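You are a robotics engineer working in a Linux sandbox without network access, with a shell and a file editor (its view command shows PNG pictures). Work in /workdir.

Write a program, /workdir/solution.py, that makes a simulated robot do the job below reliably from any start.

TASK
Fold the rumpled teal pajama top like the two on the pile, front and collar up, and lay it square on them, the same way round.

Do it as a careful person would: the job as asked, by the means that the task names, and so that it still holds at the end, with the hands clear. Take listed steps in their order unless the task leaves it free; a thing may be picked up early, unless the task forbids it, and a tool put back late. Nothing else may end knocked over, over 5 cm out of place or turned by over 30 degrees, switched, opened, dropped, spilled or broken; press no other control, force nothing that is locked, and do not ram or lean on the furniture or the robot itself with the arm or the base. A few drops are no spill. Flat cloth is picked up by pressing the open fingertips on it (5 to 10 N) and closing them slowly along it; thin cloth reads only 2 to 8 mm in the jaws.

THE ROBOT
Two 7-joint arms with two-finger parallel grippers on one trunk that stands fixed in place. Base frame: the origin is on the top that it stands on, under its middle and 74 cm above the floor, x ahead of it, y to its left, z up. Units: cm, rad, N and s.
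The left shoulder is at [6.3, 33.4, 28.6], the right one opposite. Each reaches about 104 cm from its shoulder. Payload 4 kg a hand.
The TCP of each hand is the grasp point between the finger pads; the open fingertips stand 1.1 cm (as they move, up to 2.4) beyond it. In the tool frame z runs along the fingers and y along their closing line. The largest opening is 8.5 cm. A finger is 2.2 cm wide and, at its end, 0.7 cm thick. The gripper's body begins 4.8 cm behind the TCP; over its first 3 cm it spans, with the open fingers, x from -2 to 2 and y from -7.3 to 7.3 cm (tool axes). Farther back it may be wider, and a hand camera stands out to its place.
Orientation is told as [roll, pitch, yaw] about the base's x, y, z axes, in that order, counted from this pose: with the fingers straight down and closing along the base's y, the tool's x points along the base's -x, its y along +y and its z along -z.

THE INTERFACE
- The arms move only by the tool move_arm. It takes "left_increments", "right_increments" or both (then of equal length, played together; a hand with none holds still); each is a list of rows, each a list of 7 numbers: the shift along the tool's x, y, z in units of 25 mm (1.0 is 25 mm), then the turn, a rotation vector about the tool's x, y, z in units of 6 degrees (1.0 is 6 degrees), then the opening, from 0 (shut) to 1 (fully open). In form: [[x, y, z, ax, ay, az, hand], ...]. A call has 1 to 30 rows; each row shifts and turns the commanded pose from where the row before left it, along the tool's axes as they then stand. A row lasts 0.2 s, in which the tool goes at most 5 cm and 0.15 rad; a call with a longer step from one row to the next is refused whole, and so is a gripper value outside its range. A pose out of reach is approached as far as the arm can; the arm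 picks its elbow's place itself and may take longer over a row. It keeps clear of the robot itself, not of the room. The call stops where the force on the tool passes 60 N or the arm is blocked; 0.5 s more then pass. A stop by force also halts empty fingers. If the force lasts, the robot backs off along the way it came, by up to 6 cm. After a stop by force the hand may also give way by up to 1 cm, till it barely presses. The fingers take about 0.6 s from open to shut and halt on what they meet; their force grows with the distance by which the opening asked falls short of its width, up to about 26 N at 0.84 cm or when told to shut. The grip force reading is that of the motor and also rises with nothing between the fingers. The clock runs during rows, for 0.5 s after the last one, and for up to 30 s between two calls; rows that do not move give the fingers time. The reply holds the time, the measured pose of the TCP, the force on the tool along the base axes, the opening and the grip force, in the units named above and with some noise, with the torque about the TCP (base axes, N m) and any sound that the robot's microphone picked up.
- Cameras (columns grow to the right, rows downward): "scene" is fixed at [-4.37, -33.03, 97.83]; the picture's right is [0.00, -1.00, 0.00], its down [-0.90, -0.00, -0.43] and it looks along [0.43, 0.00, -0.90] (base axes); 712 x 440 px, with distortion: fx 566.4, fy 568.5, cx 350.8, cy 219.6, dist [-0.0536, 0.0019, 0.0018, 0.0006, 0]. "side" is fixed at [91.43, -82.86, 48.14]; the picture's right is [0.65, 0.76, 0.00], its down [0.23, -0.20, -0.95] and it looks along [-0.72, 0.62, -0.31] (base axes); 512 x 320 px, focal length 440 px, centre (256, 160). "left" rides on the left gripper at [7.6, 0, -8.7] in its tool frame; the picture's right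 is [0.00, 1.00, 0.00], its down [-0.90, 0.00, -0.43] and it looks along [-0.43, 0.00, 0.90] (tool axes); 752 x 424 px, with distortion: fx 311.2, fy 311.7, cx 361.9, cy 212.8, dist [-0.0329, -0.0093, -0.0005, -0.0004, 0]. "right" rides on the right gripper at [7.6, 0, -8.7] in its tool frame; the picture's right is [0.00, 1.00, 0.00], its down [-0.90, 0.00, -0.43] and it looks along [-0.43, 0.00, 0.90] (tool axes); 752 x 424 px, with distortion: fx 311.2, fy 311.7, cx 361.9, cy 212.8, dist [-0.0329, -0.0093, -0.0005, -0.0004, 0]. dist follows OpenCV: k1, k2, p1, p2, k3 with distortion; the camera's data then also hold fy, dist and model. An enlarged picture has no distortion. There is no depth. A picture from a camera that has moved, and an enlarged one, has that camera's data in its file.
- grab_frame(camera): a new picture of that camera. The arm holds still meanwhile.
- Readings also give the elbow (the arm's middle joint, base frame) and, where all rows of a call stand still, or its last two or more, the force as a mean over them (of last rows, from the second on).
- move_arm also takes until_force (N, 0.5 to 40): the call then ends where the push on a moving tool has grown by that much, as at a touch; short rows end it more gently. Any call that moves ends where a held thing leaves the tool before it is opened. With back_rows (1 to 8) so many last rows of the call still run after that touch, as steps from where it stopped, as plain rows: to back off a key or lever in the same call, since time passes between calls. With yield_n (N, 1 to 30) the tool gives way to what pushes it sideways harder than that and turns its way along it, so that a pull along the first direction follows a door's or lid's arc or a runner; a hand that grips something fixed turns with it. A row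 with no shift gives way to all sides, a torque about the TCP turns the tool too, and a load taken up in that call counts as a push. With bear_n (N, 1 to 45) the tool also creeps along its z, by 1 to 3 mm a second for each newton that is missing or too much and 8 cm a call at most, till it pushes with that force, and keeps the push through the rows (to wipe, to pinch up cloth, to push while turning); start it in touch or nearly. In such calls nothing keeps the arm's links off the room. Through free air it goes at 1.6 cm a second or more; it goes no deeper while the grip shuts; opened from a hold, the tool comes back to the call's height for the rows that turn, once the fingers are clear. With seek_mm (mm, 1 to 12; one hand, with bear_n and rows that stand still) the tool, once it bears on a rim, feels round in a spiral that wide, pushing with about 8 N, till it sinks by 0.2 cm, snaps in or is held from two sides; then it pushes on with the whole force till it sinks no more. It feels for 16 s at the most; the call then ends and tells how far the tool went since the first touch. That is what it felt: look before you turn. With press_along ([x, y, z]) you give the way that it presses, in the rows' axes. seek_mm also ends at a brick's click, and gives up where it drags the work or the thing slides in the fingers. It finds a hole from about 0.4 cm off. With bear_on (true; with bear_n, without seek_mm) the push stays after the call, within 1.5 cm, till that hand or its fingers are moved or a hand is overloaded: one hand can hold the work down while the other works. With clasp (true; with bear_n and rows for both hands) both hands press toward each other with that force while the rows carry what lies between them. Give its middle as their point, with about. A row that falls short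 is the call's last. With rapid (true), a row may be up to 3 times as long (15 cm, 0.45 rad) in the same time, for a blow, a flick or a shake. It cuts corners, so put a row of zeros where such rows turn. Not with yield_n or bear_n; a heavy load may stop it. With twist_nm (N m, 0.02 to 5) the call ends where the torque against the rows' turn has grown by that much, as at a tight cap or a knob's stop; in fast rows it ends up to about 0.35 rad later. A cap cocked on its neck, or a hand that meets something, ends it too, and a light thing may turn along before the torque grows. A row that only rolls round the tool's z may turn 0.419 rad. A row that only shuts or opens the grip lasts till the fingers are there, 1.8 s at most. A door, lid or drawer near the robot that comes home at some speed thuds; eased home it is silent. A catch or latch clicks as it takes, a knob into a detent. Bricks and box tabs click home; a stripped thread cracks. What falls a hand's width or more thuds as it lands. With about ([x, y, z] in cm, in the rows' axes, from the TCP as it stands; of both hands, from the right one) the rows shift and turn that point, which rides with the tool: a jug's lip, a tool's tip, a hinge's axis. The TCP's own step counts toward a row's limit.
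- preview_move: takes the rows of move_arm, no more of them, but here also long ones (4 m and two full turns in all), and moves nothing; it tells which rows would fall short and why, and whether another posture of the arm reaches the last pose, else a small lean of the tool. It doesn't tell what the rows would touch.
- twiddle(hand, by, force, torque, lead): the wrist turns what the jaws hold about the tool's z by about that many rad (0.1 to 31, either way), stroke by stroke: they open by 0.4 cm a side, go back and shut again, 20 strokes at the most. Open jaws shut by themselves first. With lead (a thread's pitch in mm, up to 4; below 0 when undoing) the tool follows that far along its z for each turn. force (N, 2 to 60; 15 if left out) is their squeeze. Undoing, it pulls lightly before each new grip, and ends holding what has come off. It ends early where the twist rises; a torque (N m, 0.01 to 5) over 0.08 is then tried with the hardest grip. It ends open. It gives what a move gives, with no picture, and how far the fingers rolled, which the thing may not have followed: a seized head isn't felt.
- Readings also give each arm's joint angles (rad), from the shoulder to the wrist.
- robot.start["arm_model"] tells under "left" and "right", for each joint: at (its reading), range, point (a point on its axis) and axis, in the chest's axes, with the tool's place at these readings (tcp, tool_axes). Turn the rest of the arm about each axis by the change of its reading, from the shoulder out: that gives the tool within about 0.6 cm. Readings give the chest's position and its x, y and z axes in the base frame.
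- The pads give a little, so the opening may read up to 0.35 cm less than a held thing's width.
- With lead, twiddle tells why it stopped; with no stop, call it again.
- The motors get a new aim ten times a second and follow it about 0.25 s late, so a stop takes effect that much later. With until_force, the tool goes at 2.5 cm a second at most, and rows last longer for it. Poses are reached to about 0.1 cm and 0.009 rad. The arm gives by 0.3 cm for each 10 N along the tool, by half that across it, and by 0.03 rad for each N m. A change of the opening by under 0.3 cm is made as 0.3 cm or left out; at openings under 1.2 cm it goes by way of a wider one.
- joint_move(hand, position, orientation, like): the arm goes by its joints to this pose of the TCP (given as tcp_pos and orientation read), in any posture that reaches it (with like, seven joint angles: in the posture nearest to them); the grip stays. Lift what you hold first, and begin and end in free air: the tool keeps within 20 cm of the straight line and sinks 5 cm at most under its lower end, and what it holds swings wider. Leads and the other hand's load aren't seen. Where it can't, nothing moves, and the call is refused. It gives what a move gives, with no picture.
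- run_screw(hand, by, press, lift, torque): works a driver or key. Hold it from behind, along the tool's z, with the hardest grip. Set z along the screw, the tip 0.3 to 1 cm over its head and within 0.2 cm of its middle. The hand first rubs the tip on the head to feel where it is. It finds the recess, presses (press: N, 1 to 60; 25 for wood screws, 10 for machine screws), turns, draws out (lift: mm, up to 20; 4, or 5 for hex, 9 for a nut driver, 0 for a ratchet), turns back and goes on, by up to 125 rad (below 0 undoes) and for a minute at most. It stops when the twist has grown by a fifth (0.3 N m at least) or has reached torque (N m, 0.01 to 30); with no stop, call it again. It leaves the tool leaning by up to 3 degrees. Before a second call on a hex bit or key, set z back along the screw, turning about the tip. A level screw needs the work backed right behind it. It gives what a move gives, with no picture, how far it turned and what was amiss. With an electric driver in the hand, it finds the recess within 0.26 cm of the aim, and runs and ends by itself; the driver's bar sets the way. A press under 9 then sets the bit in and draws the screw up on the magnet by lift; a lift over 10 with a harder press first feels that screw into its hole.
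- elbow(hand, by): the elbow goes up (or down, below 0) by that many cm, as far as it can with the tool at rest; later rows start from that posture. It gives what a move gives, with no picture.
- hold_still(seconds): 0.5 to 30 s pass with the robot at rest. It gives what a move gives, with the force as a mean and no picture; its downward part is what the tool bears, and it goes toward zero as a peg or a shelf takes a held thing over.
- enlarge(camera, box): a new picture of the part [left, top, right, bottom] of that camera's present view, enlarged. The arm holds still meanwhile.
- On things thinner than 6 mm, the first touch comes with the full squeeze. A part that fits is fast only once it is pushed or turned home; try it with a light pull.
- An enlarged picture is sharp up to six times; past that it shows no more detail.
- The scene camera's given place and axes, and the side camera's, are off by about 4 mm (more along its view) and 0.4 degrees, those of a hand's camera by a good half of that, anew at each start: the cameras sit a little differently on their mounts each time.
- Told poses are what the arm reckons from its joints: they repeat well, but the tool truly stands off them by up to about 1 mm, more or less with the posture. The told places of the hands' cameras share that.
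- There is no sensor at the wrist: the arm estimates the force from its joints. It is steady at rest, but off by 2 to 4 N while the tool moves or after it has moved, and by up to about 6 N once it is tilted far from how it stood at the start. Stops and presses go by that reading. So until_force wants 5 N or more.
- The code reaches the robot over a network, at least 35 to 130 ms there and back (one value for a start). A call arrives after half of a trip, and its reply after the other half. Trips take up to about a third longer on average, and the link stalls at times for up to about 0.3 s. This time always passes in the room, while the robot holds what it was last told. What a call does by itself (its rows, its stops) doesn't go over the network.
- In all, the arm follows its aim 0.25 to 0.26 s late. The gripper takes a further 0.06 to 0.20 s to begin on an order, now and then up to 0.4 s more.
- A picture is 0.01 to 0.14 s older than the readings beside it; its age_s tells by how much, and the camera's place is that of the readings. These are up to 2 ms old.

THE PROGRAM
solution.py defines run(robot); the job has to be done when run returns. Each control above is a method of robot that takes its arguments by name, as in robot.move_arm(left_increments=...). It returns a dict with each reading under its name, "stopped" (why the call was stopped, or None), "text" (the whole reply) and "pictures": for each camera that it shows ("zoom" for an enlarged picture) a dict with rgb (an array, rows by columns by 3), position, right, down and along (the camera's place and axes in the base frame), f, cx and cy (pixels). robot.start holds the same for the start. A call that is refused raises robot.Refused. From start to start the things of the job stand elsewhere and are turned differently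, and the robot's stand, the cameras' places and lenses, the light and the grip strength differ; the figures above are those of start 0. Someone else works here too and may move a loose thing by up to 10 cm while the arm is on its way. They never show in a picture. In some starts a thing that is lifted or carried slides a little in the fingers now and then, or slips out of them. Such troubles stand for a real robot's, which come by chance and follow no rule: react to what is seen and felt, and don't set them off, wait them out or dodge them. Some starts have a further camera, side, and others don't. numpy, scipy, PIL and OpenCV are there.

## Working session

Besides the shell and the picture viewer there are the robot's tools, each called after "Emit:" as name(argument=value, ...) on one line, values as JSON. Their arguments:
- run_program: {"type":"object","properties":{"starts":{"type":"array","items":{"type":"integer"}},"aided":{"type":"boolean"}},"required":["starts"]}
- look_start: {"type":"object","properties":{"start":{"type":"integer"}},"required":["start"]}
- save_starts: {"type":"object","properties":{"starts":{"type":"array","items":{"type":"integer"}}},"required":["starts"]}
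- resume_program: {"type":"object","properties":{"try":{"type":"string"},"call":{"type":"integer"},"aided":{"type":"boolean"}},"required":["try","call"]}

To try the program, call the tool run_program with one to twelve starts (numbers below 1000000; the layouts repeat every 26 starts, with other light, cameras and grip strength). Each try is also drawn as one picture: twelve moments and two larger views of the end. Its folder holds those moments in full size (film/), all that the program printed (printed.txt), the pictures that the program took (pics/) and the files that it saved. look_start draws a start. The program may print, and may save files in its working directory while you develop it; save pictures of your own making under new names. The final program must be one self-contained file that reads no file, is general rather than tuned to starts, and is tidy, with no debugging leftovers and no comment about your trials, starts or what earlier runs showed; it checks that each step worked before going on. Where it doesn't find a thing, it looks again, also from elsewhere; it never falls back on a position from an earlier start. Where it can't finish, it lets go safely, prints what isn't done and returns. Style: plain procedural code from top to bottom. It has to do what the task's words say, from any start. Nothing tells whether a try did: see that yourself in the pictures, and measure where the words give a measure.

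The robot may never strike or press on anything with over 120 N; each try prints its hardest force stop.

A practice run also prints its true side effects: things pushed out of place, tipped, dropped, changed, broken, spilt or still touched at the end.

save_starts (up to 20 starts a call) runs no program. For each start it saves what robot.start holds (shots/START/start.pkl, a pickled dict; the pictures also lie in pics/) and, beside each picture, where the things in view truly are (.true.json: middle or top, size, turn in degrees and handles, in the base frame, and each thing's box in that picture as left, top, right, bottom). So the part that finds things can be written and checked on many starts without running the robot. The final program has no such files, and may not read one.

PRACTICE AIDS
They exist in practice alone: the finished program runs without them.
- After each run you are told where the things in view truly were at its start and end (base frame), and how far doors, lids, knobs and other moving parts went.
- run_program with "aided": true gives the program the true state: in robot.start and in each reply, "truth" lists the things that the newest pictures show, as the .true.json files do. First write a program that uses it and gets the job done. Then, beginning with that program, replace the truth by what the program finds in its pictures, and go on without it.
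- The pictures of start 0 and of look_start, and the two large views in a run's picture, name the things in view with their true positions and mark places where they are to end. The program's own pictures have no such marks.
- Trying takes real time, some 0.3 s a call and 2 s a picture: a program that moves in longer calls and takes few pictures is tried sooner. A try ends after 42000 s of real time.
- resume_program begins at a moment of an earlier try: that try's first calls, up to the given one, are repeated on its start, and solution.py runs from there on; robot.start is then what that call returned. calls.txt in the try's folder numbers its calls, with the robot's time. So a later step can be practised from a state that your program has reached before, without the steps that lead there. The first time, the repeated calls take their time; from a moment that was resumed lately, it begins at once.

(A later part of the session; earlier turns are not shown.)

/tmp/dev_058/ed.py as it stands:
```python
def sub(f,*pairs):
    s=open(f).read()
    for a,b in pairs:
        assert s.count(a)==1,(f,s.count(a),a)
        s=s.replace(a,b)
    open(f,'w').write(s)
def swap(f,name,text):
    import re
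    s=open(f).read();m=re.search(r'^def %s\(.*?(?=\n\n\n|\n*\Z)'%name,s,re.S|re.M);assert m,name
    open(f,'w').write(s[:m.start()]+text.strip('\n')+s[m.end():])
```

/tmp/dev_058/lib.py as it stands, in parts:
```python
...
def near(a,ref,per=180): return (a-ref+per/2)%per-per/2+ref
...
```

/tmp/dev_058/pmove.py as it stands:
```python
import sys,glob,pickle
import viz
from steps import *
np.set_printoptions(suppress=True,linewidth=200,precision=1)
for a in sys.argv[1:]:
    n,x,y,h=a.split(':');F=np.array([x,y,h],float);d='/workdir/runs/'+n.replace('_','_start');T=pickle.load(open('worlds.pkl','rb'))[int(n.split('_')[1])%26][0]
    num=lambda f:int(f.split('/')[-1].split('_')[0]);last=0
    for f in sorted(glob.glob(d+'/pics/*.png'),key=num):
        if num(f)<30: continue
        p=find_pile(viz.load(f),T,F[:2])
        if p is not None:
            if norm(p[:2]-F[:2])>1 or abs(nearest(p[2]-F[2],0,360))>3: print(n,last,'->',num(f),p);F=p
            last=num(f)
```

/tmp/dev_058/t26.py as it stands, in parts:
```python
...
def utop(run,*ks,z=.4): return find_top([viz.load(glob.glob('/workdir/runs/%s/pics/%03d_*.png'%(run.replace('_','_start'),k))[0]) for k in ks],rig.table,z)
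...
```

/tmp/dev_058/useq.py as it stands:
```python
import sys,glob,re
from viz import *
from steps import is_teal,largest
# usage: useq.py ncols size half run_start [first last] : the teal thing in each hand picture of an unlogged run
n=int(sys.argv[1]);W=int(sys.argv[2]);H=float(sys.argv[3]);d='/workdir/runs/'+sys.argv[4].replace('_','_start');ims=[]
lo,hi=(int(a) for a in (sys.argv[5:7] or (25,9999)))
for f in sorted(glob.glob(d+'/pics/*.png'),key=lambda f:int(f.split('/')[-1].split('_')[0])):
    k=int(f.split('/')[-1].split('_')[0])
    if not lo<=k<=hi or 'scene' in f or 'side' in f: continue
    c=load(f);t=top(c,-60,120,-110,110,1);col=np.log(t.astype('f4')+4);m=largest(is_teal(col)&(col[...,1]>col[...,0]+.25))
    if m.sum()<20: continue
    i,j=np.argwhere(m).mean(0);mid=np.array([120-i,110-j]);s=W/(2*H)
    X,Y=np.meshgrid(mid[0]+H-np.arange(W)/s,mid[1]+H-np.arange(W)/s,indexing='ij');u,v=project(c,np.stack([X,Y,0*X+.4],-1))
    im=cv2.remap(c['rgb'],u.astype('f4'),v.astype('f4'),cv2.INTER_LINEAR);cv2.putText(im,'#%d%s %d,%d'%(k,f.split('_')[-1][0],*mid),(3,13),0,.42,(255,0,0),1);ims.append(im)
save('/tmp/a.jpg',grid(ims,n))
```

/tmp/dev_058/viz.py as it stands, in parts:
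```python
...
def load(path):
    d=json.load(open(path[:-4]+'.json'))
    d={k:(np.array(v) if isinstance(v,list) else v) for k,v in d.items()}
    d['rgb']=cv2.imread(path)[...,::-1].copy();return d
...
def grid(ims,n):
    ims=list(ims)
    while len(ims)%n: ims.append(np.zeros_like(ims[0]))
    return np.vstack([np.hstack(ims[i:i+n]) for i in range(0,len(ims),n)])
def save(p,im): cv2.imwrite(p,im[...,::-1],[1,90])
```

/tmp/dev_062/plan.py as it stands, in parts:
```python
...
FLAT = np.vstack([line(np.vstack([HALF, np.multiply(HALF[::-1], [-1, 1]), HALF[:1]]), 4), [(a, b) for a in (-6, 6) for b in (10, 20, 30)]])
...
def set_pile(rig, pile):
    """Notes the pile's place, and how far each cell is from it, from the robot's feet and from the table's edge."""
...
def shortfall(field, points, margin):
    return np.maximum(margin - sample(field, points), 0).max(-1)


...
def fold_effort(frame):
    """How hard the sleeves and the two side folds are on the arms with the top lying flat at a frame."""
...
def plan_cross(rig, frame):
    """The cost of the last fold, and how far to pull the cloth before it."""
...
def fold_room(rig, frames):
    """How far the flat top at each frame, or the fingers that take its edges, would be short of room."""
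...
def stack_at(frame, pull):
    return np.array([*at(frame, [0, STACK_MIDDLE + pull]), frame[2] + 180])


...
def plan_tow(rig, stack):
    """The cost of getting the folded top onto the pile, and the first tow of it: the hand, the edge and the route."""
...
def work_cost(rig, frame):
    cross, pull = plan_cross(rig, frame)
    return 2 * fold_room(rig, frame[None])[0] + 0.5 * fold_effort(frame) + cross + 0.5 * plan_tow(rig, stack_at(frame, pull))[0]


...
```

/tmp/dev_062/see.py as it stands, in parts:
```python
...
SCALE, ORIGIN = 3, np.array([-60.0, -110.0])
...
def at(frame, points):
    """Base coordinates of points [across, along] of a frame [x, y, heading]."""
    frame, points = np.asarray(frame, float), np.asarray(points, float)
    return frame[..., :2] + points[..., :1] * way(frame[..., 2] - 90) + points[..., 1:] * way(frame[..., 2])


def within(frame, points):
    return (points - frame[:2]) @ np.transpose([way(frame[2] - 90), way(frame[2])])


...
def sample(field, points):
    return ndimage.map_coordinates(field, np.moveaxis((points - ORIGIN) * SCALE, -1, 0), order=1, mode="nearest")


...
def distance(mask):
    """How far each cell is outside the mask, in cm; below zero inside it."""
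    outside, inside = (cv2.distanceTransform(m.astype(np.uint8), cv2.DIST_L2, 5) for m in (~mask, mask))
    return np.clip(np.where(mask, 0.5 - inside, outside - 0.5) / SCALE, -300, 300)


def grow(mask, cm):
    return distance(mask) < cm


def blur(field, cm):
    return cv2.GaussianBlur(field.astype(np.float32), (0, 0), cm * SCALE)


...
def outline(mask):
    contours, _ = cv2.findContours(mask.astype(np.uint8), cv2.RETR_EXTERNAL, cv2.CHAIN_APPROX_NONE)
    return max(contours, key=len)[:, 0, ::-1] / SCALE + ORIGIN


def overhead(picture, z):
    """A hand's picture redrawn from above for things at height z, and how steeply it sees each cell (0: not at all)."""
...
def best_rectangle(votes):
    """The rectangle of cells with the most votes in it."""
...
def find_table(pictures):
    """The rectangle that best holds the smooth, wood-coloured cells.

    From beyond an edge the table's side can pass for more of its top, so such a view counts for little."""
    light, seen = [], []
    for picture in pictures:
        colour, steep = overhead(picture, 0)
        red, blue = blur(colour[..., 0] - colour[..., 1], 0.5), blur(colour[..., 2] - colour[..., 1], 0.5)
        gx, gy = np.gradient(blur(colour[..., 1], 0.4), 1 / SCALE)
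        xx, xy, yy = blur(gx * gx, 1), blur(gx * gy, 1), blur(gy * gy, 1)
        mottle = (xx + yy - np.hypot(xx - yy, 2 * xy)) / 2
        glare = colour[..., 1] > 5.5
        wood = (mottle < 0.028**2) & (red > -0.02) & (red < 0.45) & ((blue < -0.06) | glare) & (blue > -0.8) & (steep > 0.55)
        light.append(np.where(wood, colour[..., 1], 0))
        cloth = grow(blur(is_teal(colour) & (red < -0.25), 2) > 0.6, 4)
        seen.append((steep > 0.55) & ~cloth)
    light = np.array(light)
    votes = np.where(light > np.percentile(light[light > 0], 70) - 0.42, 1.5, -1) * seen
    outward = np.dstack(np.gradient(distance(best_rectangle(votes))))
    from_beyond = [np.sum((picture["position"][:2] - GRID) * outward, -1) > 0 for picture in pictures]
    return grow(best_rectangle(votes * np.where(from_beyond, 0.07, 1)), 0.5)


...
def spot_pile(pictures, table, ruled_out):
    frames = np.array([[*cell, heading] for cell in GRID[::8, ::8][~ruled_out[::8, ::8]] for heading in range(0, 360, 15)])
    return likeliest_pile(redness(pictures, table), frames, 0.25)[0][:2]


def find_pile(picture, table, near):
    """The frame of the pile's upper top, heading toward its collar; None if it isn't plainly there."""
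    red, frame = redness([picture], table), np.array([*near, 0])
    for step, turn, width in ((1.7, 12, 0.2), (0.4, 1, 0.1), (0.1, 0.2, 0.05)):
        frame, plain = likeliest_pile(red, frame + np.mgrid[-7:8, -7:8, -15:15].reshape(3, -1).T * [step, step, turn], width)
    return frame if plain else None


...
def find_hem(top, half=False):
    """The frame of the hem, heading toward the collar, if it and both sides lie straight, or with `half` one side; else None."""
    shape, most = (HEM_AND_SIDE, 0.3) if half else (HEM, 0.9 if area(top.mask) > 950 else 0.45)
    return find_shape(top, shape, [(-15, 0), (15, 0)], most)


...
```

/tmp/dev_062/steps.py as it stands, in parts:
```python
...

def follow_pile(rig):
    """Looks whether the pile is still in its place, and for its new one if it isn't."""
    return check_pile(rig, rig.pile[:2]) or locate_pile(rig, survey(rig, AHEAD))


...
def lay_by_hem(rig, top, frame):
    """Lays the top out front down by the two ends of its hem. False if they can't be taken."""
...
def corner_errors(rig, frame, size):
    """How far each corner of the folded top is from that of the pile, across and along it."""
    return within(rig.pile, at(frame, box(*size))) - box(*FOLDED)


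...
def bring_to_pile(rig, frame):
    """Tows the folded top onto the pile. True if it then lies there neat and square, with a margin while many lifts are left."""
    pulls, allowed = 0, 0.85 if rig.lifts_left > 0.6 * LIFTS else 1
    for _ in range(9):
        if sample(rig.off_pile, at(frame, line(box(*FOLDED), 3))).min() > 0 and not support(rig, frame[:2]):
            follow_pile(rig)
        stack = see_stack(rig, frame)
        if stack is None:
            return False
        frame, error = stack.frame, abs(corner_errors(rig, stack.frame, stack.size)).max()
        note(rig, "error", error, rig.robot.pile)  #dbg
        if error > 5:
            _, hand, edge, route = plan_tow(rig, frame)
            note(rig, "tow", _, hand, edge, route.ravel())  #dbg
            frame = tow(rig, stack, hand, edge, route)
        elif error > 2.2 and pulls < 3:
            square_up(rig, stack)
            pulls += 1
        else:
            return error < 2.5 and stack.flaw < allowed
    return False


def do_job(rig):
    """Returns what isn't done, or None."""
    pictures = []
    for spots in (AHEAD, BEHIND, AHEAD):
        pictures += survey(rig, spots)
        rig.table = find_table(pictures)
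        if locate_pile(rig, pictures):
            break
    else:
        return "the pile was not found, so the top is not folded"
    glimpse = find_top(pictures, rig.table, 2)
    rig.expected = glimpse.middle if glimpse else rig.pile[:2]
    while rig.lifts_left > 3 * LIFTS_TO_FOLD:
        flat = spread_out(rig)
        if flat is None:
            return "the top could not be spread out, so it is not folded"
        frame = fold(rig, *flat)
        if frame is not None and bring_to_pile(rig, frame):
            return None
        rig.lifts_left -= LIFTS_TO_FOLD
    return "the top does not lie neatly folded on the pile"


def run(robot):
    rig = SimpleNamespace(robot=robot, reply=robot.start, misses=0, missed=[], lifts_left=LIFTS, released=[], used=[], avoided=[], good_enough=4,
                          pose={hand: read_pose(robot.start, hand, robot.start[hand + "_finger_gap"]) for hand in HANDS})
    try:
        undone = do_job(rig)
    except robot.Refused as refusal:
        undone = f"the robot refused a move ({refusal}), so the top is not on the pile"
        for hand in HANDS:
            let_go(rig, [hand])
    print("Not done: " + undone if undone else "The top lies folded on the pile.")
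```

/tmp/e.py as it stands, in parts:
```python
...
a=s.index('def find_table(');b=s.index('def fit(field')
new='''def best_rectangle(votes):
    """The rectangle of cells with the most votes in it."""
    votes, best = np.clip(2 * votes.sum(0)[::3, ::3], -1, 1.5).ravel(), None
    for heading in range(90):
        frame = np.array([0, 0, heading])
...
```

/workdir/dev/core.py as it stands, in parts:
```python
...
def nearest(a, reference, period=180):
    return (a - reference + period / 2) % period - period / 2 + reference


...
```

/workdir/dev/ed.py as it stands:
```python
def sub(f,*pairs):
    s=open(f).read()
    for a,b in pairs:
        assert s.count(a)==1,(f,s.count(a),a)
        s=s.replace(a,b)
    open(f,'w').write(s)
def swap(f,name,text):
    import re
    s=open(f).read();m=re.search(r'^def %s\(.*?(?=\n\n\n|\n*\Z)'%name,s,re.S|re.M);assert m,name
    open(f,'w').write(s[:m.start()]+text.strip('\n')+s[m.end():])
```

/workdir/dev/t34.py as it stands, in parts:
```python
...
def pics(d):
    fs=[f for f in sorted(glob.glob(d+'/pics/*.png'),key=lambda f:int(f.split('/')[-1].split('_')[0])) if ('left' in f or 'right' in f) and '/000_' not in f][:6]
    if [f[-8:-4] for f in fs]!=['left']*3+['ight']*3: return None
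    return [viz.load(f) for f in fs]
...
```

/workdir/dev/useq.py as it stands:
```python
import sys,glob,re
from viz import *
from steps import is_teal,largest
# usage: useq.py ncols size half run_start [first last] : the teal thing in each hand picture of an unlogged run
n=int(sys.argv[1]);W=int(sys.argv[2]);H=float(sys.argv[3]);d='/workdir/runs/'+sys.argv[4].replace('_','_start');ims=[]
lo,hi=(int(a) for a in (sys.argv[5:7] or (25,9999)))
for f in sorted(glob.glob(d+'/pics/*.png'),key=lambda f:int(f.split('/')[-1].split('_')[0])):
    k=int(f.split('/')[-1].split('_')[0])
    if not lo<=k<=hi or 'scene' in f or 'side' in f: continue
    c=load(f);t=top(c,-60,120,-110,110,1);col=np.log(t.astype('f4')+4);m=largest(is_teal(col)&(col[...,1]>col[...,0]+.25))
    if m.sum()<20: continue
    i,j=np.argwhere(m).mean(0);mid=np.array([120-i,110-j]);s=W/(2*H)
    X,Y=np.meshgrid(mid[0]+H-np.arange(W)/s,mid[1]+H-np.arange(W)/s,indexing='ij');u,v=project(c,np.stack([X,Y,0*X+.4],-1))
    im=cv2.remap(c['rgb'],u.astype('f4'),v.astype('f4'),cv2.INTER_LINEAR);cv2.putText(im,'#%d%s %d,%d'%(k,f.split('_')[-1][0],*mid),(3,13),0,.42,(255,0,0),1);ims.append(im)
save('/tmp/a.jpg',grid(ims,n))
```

View /tmp/a.jpg

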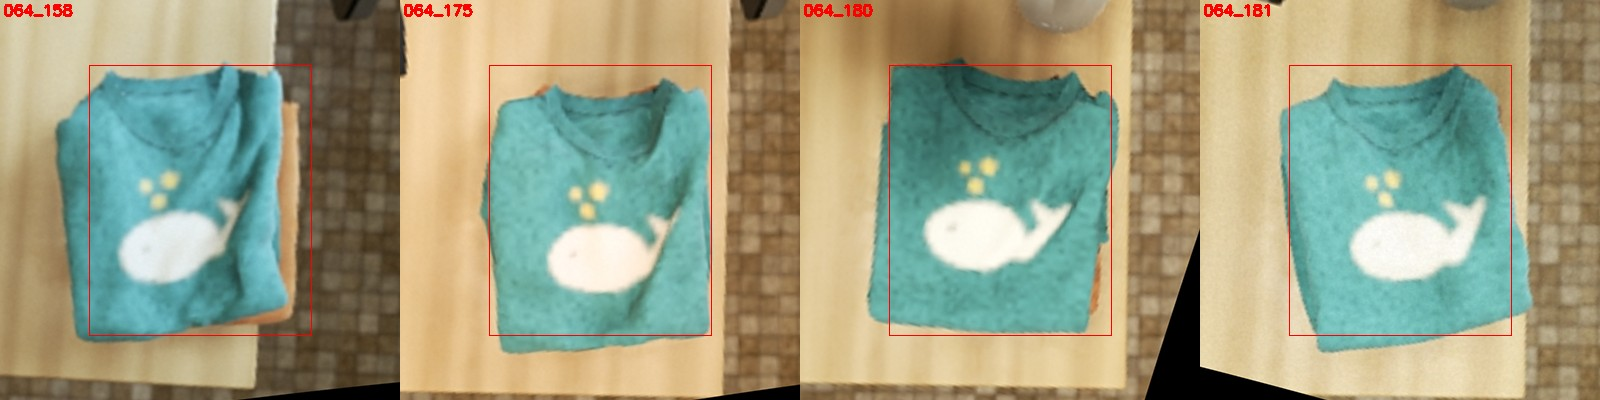

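View /tmp/b.jpg

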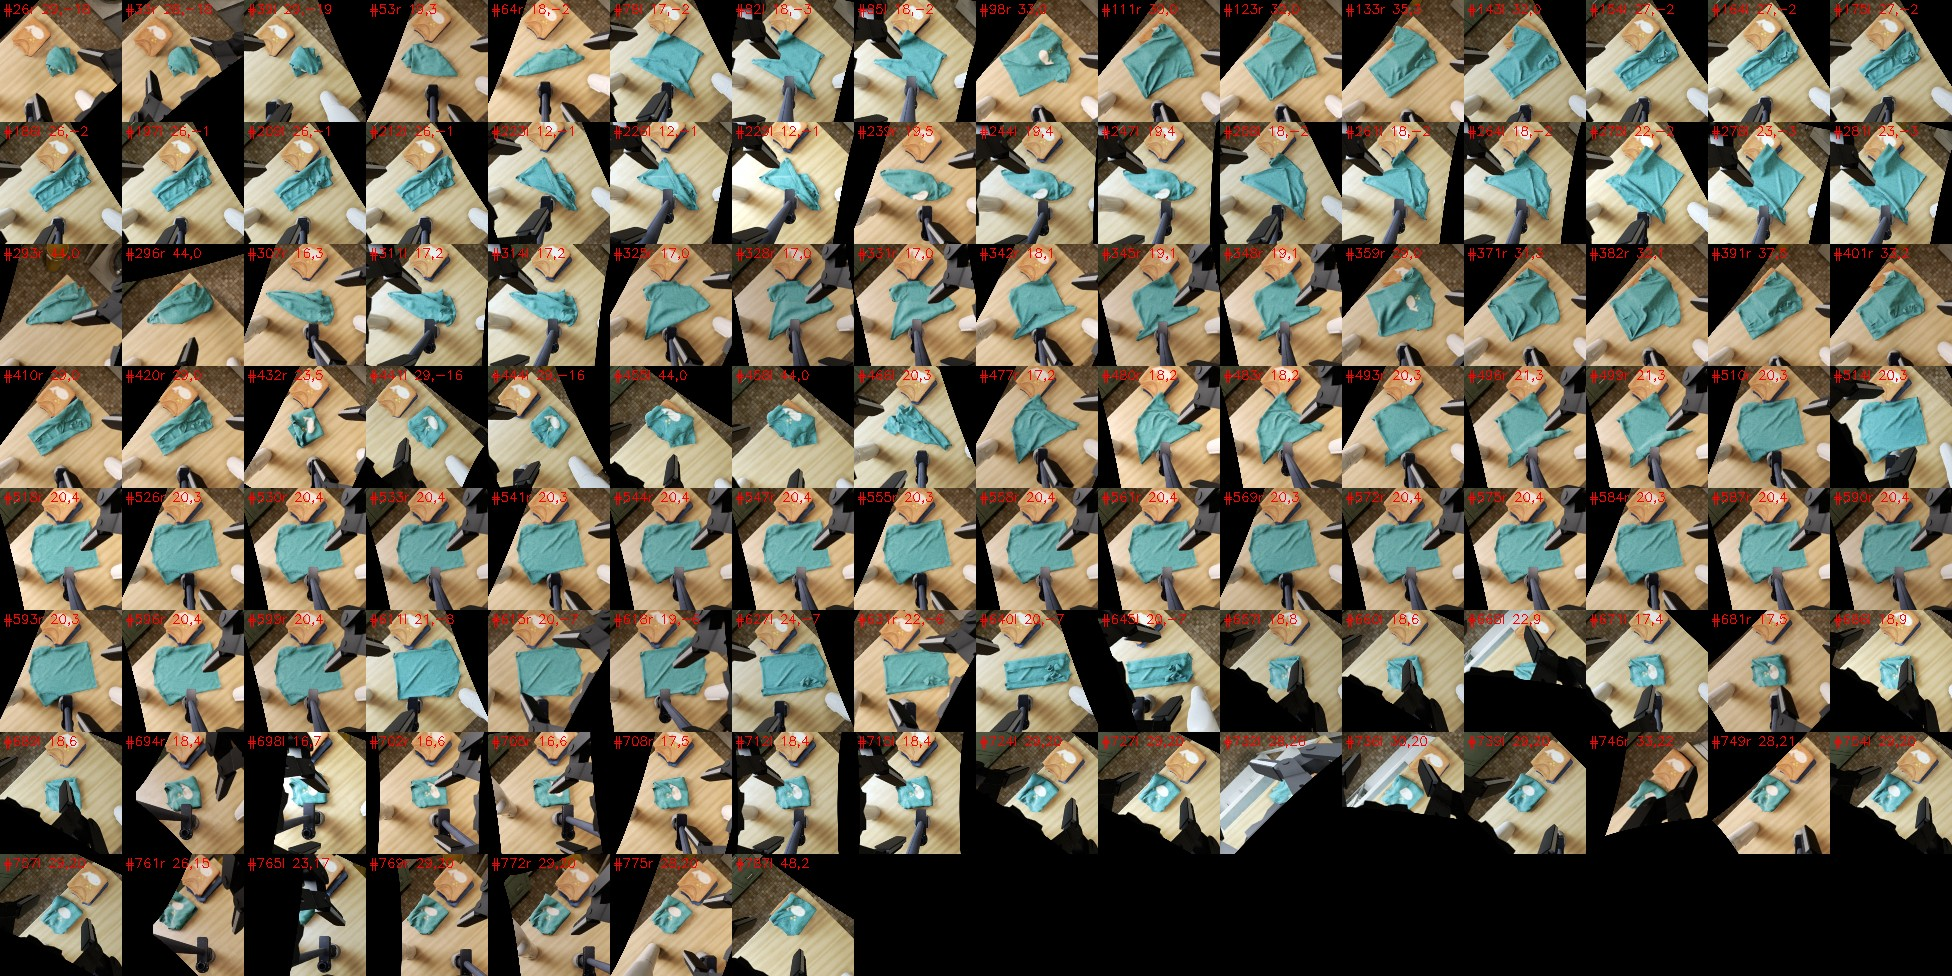

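```bash
cd /workdir/dev; export OMP_NUM_THREADS=1 OPENBLAS_NUM_THREADS=1; (timeout 100 python3 pmove.py 064_158:45.3:1:136 > /tmp/pm.txt 2>&1 &) ; cat > t35.py <<'E'
from t26 import *
from t34 import pics
import plan
d='/workdir/runs/064_start158'
rig.table=find_table(pics(d));set_pile(rig,np.array([45.3,1.1,136.3]))
print(cv2.minAreaRect(outline(rig.table).astype('f4')))
def parts(f):
    c,p=plan_cross(rig,f);cloth=at(f,FLAT);body=cloth[abs(FLAT[:,0])<17]
    print(f,'room %.1f'%(2*fold_room(rig,f[None])[0]),'clear %.1f floor %.1f'%(shortfall(rig.clear,body,.5),shortfall(rig.floor,body,-.5)),'onpile %.2f'%(sample(rig.off_pile,cloth)<0).mean(),'effort %.1f cross %.1f'%(.5*fold_effort(f),c),p,'tow %.1f'%(.5*plan_tow(rig,stack_at(f,p))[0]),'total %.1f'%work_cost(rig,f))
for k in (111,123,510,611):
    t=utop('064_158',k);h=find_hem(t)
    if h is not None: parts(h)
for f in ([6,-5,-40],[7.2,-5,-41.5],[22.2,-13.4,98.5]): parts(np.array([*at(f,[0,-2.3]),f[2]]))
t=utop('064_158',79,82);t0=time.time();lay_by_hem(rig,t,find_hem(t));print(time.time()-t0)
E
python3 t35.py; cat /tmp/pm.txt; ls ../runs/064_start181/pics/*.png | tail -8; tail -22 ../runs/064_start181/calls.txt | cut -c1-60
```

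```text
((3.2170066833496094, 3.89788818359375), (79.42282104492188, 88.37803649902344), 46.041629791259766)
[ 19.   17.1 -58.8] room 26.2 clear 7.4 floor 0.0 onpile 0.25 effort 1.0 cross 0.5 4 tow 2.5 total 30.2
[ 18.8  17.2 -53.5] room 18.6 clear 5.1 floor 0.2 onpile 0.25 effort 0.8 cross 0.7 8 tow 3.1 total 23.1
[  24.7  -17.  -258. ] room 13.6 clear 4.3 floor 0.0 onpile 0.09 effort 1.5 cross 1.0 0 tow 2.6 total 18.7
[ 18.3  12.7 -82.9] room 12.8 clear 3.2 floor 0.4 onpile 0.05 effort 2.6 cross 2.3 0 tow 1.6 total 19.2
[  4.2  -3.5 -40. ] room 23.5 clear 0.0 floor 4.0 onpile 0.05 effort 1.5 cross 1.0 8 tow 1.8 total 27.7
[  5.5  -3.5 -41.5] room 24.6 clear 0.0 floor 4.8 onpile 0.05 effort 1.2 cross 1.2 8 tow 1.7 total 28.7
[ 22.5 -15.7  98.5] room 9.3 clear 3.2 floor 0.1 onpile 0.07 effort 1.2 cross 1.9 0 tow 2.6 total 15.0
../runs/064_start181/pics/448_left.png
../runs/064_start181/pics/457_left.png
../runs/064_start181/pics/462_right.png
../runs/064_start181/pics/471_right.png
../runs/064_start181/pics/480_right.png
../runs/064_start181/pics/491_left.png
../runs/064_start181/pics/495_right.png
../runs/064_start181/pics/507_left.png
431 1446.8 s move_arm
432 1448.8 s move_arm
433 1452.2 s joint_move
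434 1457.5 s joint_move
435 1458.9 s move_arm
436 1459.0 s grab_frame
437 1461.3 s joint_move
438 1466.0 s joint_move
439 1467.4 s move_arm
440 1467.5 s grab_frame
441 1472.9 s joint_move
442 1478.3 s joint_move
443 1480.1 s move_arm
444 1481.9 s move_arm
445 1488.5 s move_arm
446 1493.4 s move_arm
447 1502.9 s joint_move
448 1510.7 s move_arm
449 1511.7 s move_arm
450 1513.8 s joint_move
451 1515.2 s move_arm
452 1515.3 s grab_frame
Traceback (most recent call last):
  File "/workdir/dev/t35.py", line 14, in <module>
    t=utop('064_158',79,82);t0=time.time();lay_by_hem(rig,t,find_hem(t));print(time.time()-t0)
  File "/workdir/dev/t26.py", line 4, in utop
    def utop(run,*ks,z=.4): return find_top([viz.load(glob.glob('/workdir/runs/%s/pics/%03d_*.png'%(run.replace('_','_start'),k))[0]) for k in ks],rig.table,z)
                                                      ~~~~~~~~~~~~~~~~~~~~~~~~~~~~~~~~~~~~~~~~~~~~~~~~~~~~~~~~~~~~~~~~~~~~~~~~~~~^^^
IndexError: list index out of range
```

```bash
cd /workdir/dev; python3 useq.py 15 130 34 064_181
```

```text
(no output)
```

View /tmp/a.jpg

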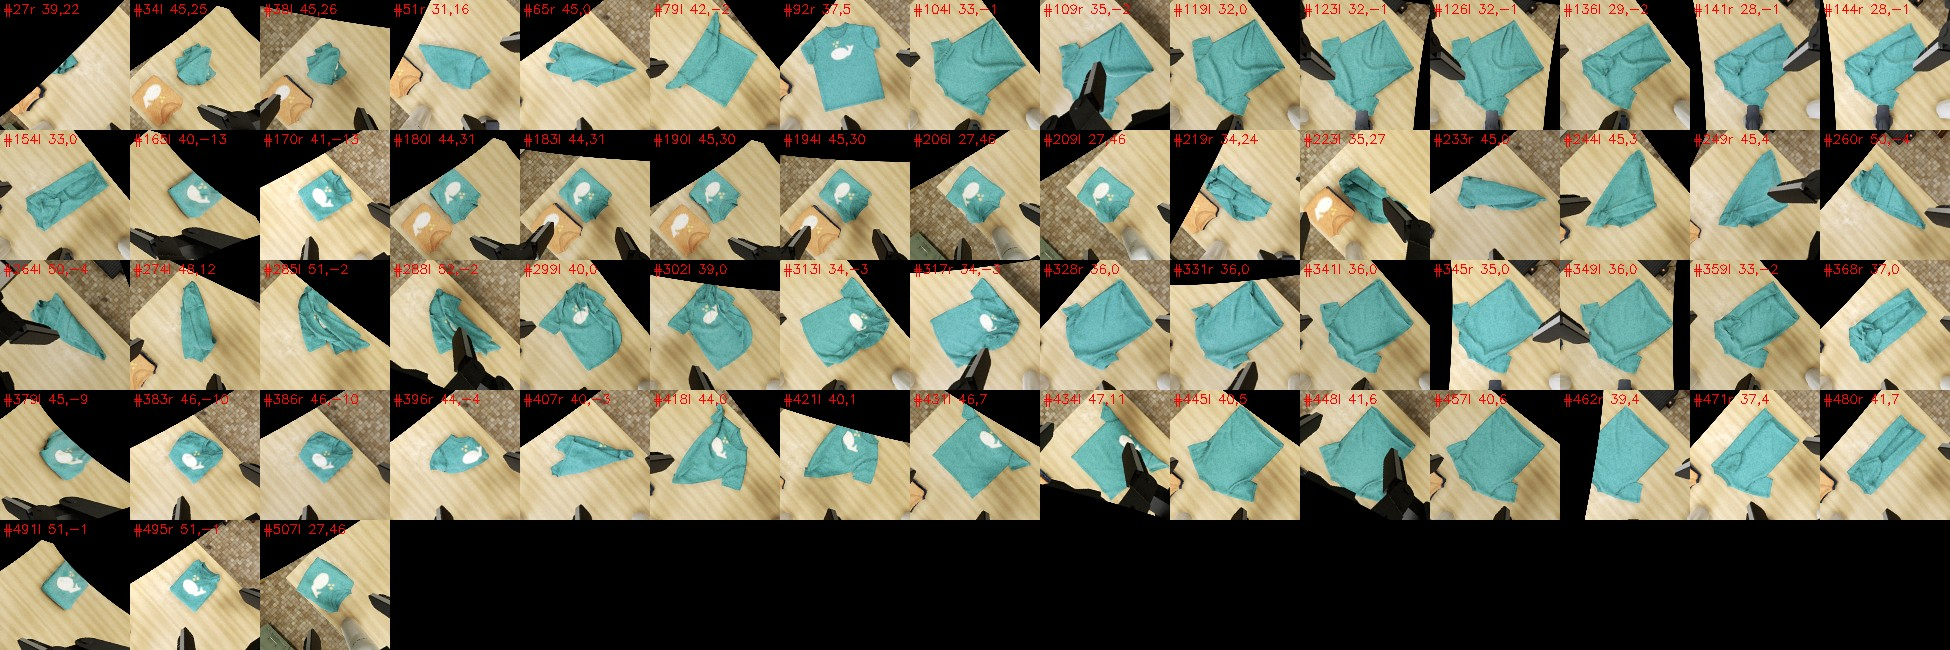

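```bash
cd /workdir/dev; cat /tmp/pm.txt; cat > t36.py <<'E'
import sys,viz,see
from steps import *
from t34 import pics
d='/workdir/runs/'+sys.argv[1].replace('_','_start');P=pics(d)
V=[];_b=see.best_rectangle
def br(v): r=_b(v);V.append((v,r));return r
see.best_rectangle=br
T=find_table(P);ims=[]
for p,v in zip(P,V[1][0]):
    c,s=overhead(p,0);im=np.clip(np.exp(c)-4,0,255).astype('u1');im[v==0]//=3
    im[v<-.5]=im[v<-.5]//2+np.array([0,0,127],'u1')
    for k,col in ((0,(0,255,0)),(1,(255,0,0))): cv2.polylines(im,[((outline(V[k][1])-ORIGIN)*SCALE)[:,::-1].astype('i4')],True,col,1)
    ims.append(im[::-1,::-1][100:,100:560])
viz.save('/tmp/a.jpg',viz.grid(ims,3))
E
python3 t36.py 064_158
```

```text
064_158 33 -> 53 [ 44.1   0.9 136.6]
064_158 64 -> 78 [ 45.2   0.4 136.2]
064_158 82 -> 85 [ 44.2   0.3 136.8]
064_158 85 -> 154 [ 46.2   1.9 138.6]
064_158 229 -> 239 [ 45.1   2.4 140.8]
064_158 247 -> 258 [ 46.1   1.7 140.2]
064_158 264 -> 307 [ 45.1   2.4 140.8]
064_158 307 -> 311 [ 45.4   1.4 139.6]
064_158 325 -> 328 [ 44.4   2.1 140.6]
064_158 331 -> 342 [ 45.4   2.4 139.4]
064_158 345 -> 410 [ 48.1   4.1 136.4]
064_158 410 -> 420 [ 47.6   3.7 141.2]
064_158 432 -> 441 [ 48.7   3.4 140. ]
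064_158 466 -> 477 [ 47.6   3.8 140.2]
064_158 518 -> 526 [ 48.5   4.3 139. ]
064_158 599 -> 611 [ 49.3   3.7 138.8]
064_158 611 -> 618 [ 47.8   4.4 138.4]
064_158 618 -> 627 [ 49.3   3.7 138.8]
064_158 640 -> 702 [ 47.8   4.7 137.4]
064_158 708 -> 712 [ 48.6   3.8 138. ]
064_158 715 -> 769 [ 47.8   4.7 137.4]
```

View /tmp/a.jpg

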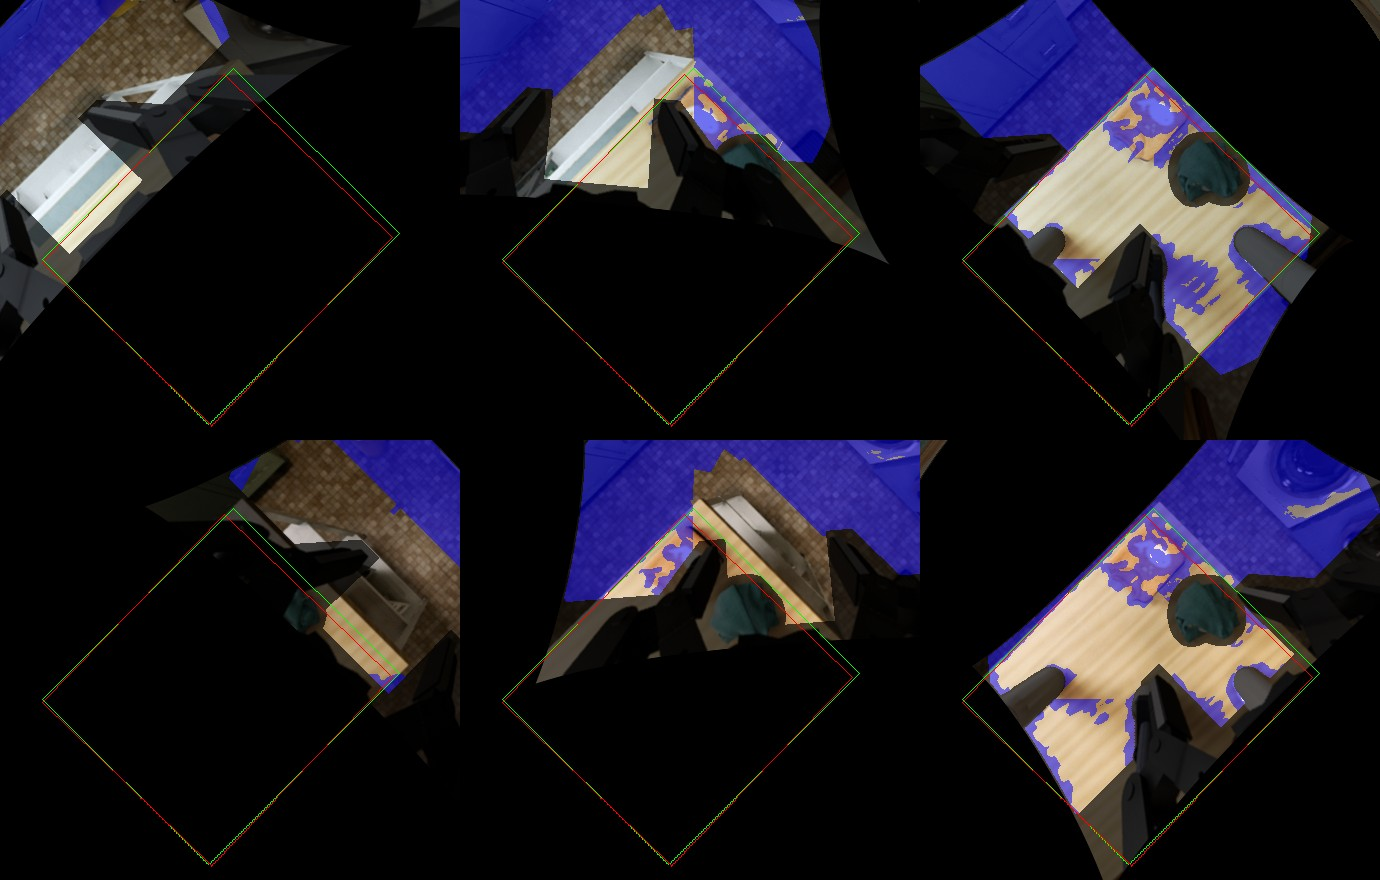

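```bash
cd /workdir/dev; export OMP_NUM_THREADS=1 OPENBLAS_NUM_THREADS=1; cp see.py /tmp/see_061.py; cat > /tmp/e.py <<'E'
from ed import *
sub('see.py',('''        wood = (mottle < 0.028**2) & (red > -0.02) & (red < 0.45) & ((blue < -0.06) | glare) & (blue > -0.8) & (steep > 0.55)
''','''        tinted = (red > -0.02) & (red < 0.45) & ((blue < -0.06) | glare) & (blue > -0.8) & (steep > 0.55)
        wood = tinted & (mottle < 0.028**2)
        as_light = colour[..., 1] * blur(wood, 3) > blur(wood * (colour[..., 1] - 0.15), 3)
        wood |= tinted & as_light & grow(blur(wood, 1.5) > 0.6, 4)
'''),('''    """The rectangle that best holds the smooth, wood-coloured cells.
''','''    """The rectangle that best holds the smooth, wood-coloured cells and their like beside them.
'''))
E
PYTHONPATH=.:$PYTHONPATH python3 /tmp/e.py
cat > t37.py <<'E'
from t34 import *
PILE={0:(57.7,-26.4,91),9:(57.7,-26.4,91),10:(52.7,-21.4,91),16:(52.7,-21.4,91),2:(45.3,1,136),14:(52.4,1,136),19:(52.4,1,136),5:(59.5,-6.1,136),4:(56.4,27.7,181),12:(56.4,27.7,181),20:(56.4,27.7,181),23:(46.4,27.7,181),24:(26.4,27.7,181),15:(37.9,70.1,226),17:(45,70.1,226),25:(27.3,45.3,226),6:(-12.7,21.3,-89),7:(80.7,-34.4,136),8:(80.7,-34.4,136),3:(80.7,-34.4,136),1:(84.2,-30.8,136),11:(84.2,-30.8,136),13:(84.2,-30.8,136)}
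ds={}
for d in sorted(glob.glob('/workdir/runs/0[3-6]*')):
    if len(glob.glob(d+'/pics/*.png'))>10: ds[int(d.split('start')[1])]=d
cv2.setNumThreads(1);np.set_printoptions(suppress=True,precision=1)
R=[r for r in Pool(2).map(job,[ds[k] for k in sorted(ds,key=lambda k:(k%26,k))]) if r]
for d,a,b in R:
    n=int(d.split('start')[1]);F=np.array(PILE[n%26])-[0,0,1]
    e=lambda T:(lambda w:np.array([w[abs(w[:,1]-15)<20,0].max(),w[abs(w[:,1]-15)<20,0].min(),w[abs(w[:,0]+25)<15,1].min(),w[abs(w[:,0]+25)<15,1].max()]))(within(F,outline(T)))
    print(n%26,n,e(a),e(b))
E
time python3 t37.py
```

```text
0 104 [ 12.6 -65.  -16.9 122.7] [ 13.6 -66.  -18.9 125.7]
0 130 [ 12.6 -66.  -16.9 124.7] [ 13.6 -67.  -18.9 125.7]
1 105 [ 12.  -67.7 -16.7 120.9] [ 12.7 -67.  -18.1 125.9]
1 131 [ 11.7 -67.2 -16.3 120. ] [ 12.7 -68.2 -19.3 124.9]
2 80 [ 12.5 -67.4 -18.2  76.1] [ 12.8 -68.3 -19.4  75.9]
2 106 [ 13.  -66.7 -15.6  70.7] [ 12.8 -67.2 -19.4  75.9]
2 132 [ 11.8 -66.2 -17.2  70.9] [ 12.8 -67.2 -18.2  75.9]
2 158 [ 12.5 -67.4 -12.3  76.1] [ 12.8 -67.2 -17.2  75.9]
3 81 [ 11.8 -66.2 -17.1 121. ] [ 12.8 -67.2 -19.3 125. ]
3 133 [ 11.8 -66.2 -16.2 121. ] [ 13.  -67.2 -18.1 125.9]
4 108 [ 11.6 -67.  -16.9  94.7] [ 12.6 -68.  -18.9  94.7]
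4 134 [ 11.6 -67.  -17.9  94.7] [ 13.3 -68.  -19.3  96.1]
4 160 [ 11.6 -67.  -17.9  94.7] [ 12.6 -68.  -18.9  94.7]
5 83 [ 12.9 -66.3 -16.1  84.8] [ 13.9 -67.2 -17.   90.9]
5 135 [ 12.7 -67.2 -17.3  86.9] [ 13.4 -69.1 -19.6  90.7]
5 161 [ 11.7 -67.2 -17.3  86.9] [ 12.7 -68.2 -19.1  90.9]
6 84 [ 11.  -67.7 -16.  122.3] [ 10.6 -68.  -18.  124.6]
6 136 [  9.6 -68.  -15.  123.6] [ 10.6 -68.  -18.  125.6]
6 162 [ 10.6 -68.  -15.  122.6] [ 12.  -68.4 -19.  125.3]
7 163 [ 10.9 -66.7 -16.4 121. ] [ 13.  -67.2 -18.1 125. ]
8 164 [ 11.8 -66.2 -16.2 121. ] [ 12.8 -67.2 -19.3 125.9]
9 87 [ 12.6 -66.  -15.9 122.7] [ 13.6 -67.  -18.9 125.7]
9 165 [ 12.6 -64.  -15.9 124.7] [ 13.6 -66.  -18.9 125.7]
10 140 [ 11.6 -65.  -15.9 121.7] [ 12.6 -66.  -18.9 124.7]
10 166 [ 12.  -66.7 -15.6 123.7] [ 13.6 -67.  -18.9 125.7]
11 141 [ 11.  -67.7 -17.7 118.8] [ 12.7 -67.2 -19.3 125.9]
11 167 [ 12.  -67.7 -17.7 120.9] [ 13.6 -67.2 -19.3 125.9]
12 116 [ 11.6 -67.  -17.9  94.7] [ 12.6 -68.  -19.9  94.7]
12 168 [ 10.6 -67.  -15.9  94.7] [ 12.6 -68.  -18.9  94.7]
13 169 [ 12.  -67.7 -16.7 120.9] [ 12.7 -67.  -18.1 125.9]
14 92 [ 12.7 -66.3 -15.3  77.8] [ 13.6 -67.  -18.6  80.9]
14 118 [ 12.9 -67.2 -17.2  76.9] [ 13.9 -68.9 -19.5  79.7]
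14 144 [ 12.7 -66.8 -15.5  73.8] [ 12.7 -67.2 -19.3  80.9]
14 170 [ 11.7 -66.3 -17.2  76.9] [ 12.7 -67.2 -19.3  80.9]
15 119 [ 11.6 -67.3 -16.3 121.9] [ 12.8 -68.3 -19.1 124.9]
15 145 [ 12.1 -66.6 -15.6 121.2] [ 12.8 -68.3 -18.1 124.9]
15 171 [ 11.9 -67.6 -17.2 122.1] [ 12.8 -68.3 -19.1 125.9]
16 94 [ 12.  -66.4 -16.6 122.7] [ 13.6 -67.  -18.9 125.7]
17 95 [ 12.2 -67.5 -17.4 124.1] [ 12.7 -68.2 -19.3 125.9]
19 97 [ 11.7 -67.2 -18.3  77.8] [ 12.7 -68.2 -19.3  80.9]
19 123 [ 12.7 -67.  -16.7  77.8] [ 12.7 -67.2 -19.3  80.9]
19 175 [ 11.7 -66.3 -17.2  76.9] [ 12.7 -67.2 -19.3  80.9]
20 124 [ 11.6 -67.  -15.9  94.7] [ 12.6 -68.  -18.9  94.7]
23 101 [ 11.3 -67.  -17.3  86.1] [ 11.6 -68.  -19.9  84.7]
23 127 [ 10.6 -67.  -17.9  84.7] [ 11.6 -68.  -19.9  84.7]
23 153 [ 11.6 -67.  -17.9  84.7] [ 11.6 -68.  -18.9  84.7]
24 102 [  7.  -66.7 -16.3  65.1] [ 11.6 -68.  -19.9  64.7]
24 128 [  8.  -68.  -17.6  66.1] [ 11.6 -69.  -18.9  64.7]
24 154 [ 13.  -67.  -17.6  66.4] [ 12.6 -68.  -19.9  64.7]
24 180 [  9.  -67.  -17.6  66.1] [ 11.6 -68.  -18.9  64.7]
25 103 [ 11.5 -66.9 -15.6  97.8] [ 12.7 -68.1 -18.7 100.8]
25 129 [ 11.8 -67.2 -17.3  98.9] [ 12.7 -68.1 -19.4 100.8]
25 155 [ 11.8 -67.2 -16.3  98.9] [ 12.7 -68.1 -19.4 100.8]
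25 181 [ 11.8 -67.2 -17.3  99.9] [ 12.7 -68.1 -19.4 100.8]
real	0m50.404s
user	1m31.324s
sys	0m1.399s
```

```bash
cd /workdir/dev; export OMP_NUM_THREADS=1 OPENBLAS_NUM_THREADS=1; cat > /tmp/e.py <<'E'
from ed import *
sub('see.py',('''    return grow(best_rectangle(votes * np.where(from_beyond, 0.07, 1)), 0.5)
''','''    return distance(best_rectangle(votes * np.where(from_beyond, 0.07, 1))) < -0.6
'''))
sub('steps.py',('''            follow_pile(rig)
        stack''','''            rig.pile_lost = not follow_pile(rig)
        stack'''),
('''        frame, error = stack.frame, abs(corner_errors(rig, stack.frame, stack.size)).max()
''','''        frame = stack.frame
        error = max(abs(corner_errors(rig, frame, stack.size)).max(), abs(nearest(frame[2] - rig.pile[2], 0, 360)) / 3.5)
'''),
('''        if frame is not None and bring_to_pile(rig, frame):
            return None
''','''        if frame is not None and bring_to_pile(rig, frame):
            return "the pile was not found again, so the folded top may not lie square on it" if rig.pile_lost else None
'''),
('''                          pose={hand''','''                          pile_lost=False, pose={hand'''))
E
PYTHONPATH=.:$PYTHONPATH python3 /tmp/e.py
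cat > t38.py <<'E'
from t26 import *
from t34 import pics
for a in sys.argv[1:]:
    n,x,y,h,k=a.split(':');d='/workdir/runs/'+n.replace('_','_start');P=pics(d)
    rig.table=find_table(P);set_pile(rig,np.array([x,y,h],float));rig.used=[]
    t=utop(n,int(k));print(n,'spot',spot_pile(P,rig.table,~rig.table));lay_by_hem(rig,t,find_hem(t))
E
cat > t39.py <<'E'
from t34 import *
def job(d):
    P=pics(d);T=find_table(P);near=spot_pile(P,T,~T)
    f=[f for f in sorted(glob.glob(d+'/pics/*.png'),key=lambda f:int(f.split('/')[-1].split('_')[0])) if '/000_' not in f][6]
    p=find_pile(viz.load(f),T,near);return d[14:],near.round(),None if p is None else p.round(1)
cv2.setNumThreads(1)
for r in Pool(2).map(job,sorted(glob.glob('/workdir/runs/06[1-4]*'))): print(*r)
E
(timeout 100 python3 t38.py 064_158:45.3:1.1:136.3:510 > /tmp/o1.txt 2>&1 &); timeout 100 python3 t38.py 064_158:45.3:1.1:136.3:111 064_181:27.3:45.3:226:92; cat /tmp/o1.txt; timeout 90 python3 t39.py
```

```text
064_158 spot [46.7 -0.7]
>> hem option ('left', 'right') 1 0.0 17.78 [  6.  -5. -40.  47.]
>> hem option ('right', 'left') 1 0.3 18.95 [  6.  -5. -40.  47.]
>> lay {'left': array([30.6, 24.2]), 'right': array([ 7.3, 10.2])} [  6.  -5. -40.  47.] [-13.872, 13.872] 43 turn [18.8 18.8]
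064_181 spot [28.  47.3]
>> hem option ('left', 'right') -1 0.04 2.22 [ 52.2  -9.8 125.5  42. ]
>> hem option ('right', 'left') -1 4.89 2.34 [21.  -2.6 20.  42. ]
>> lay {'left': array([13.7, 13.6]), 'right': array([ 20. , -12.9])} [ 52.2  -9.8 125.5  42. ] [13.872, -13.872] 43 turn [-67.5 -67.5]
064_158 spot [46.7 -0.7]
>> hem option ('left', 'right') 1 2.14 17.78 [  6.  -5. -40.  47.]
>> hem option ('right', 'left') 1 0.67 18.78 [  6.  -5. -40.  47.]
>> lay {'right': array([ 11.4, -19.9]), 'left': array([ 38. , -13.9])} [  6.  -5. -40.  47.] [-13.872, 13.872] 43 turn [218. 218.]
061_start106 [47. -1.] [ 45.4   1.2 136.4]
061_start118 [52. -1.] [ 52.1   0.9 137. ]
061_start123 [52. -1.] [ 52.5   0.9 136.8]
061_start132 [47. -1.] [ 45.3   1.2 136.4]
062_start160 [57. 29.] [  56.4   27.7 -178.6]
062_start161 [60. -6.] [ 59.4  -6.1 136.6]
062_start162 [-12.  21.] [-12.7  21.1 -88.4]
062_start163 [ 81. -35.] [ 80.6 -34.5 136.6]
062_start164 [ 81. -35.] [ 80.7 -34.4 136.6]
062_start165 [ 57. -27.] [ 57.6 -26.2  91.8]
063_start166 [ 52. -22.] [ 52.8 -21.4  91.6]
063_start167 [ 84. -33.] [ 84.3 -30.8 137. ]
063_start168 [57. 29.] [  56.8   28.  -178.2]
063_start169 [ 84. -30.] [ 84.2 -30.6 137. ]
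063_start170 [55. -1.] [ 52.4   1.2 136.2]
063_start171 [39. 71.] [  38.2   70.2 -133.8]
064_start158 [47. -1.] [ 45.    0.9 136.8]
064_start175 [52. -1.] [ 52.2   1.1 136.4]
064_start180 [28. 29.] [  26.2   28.1 -178.8]
064_start181 [28. 47.] [  27.5   45.7 -133.4]
```

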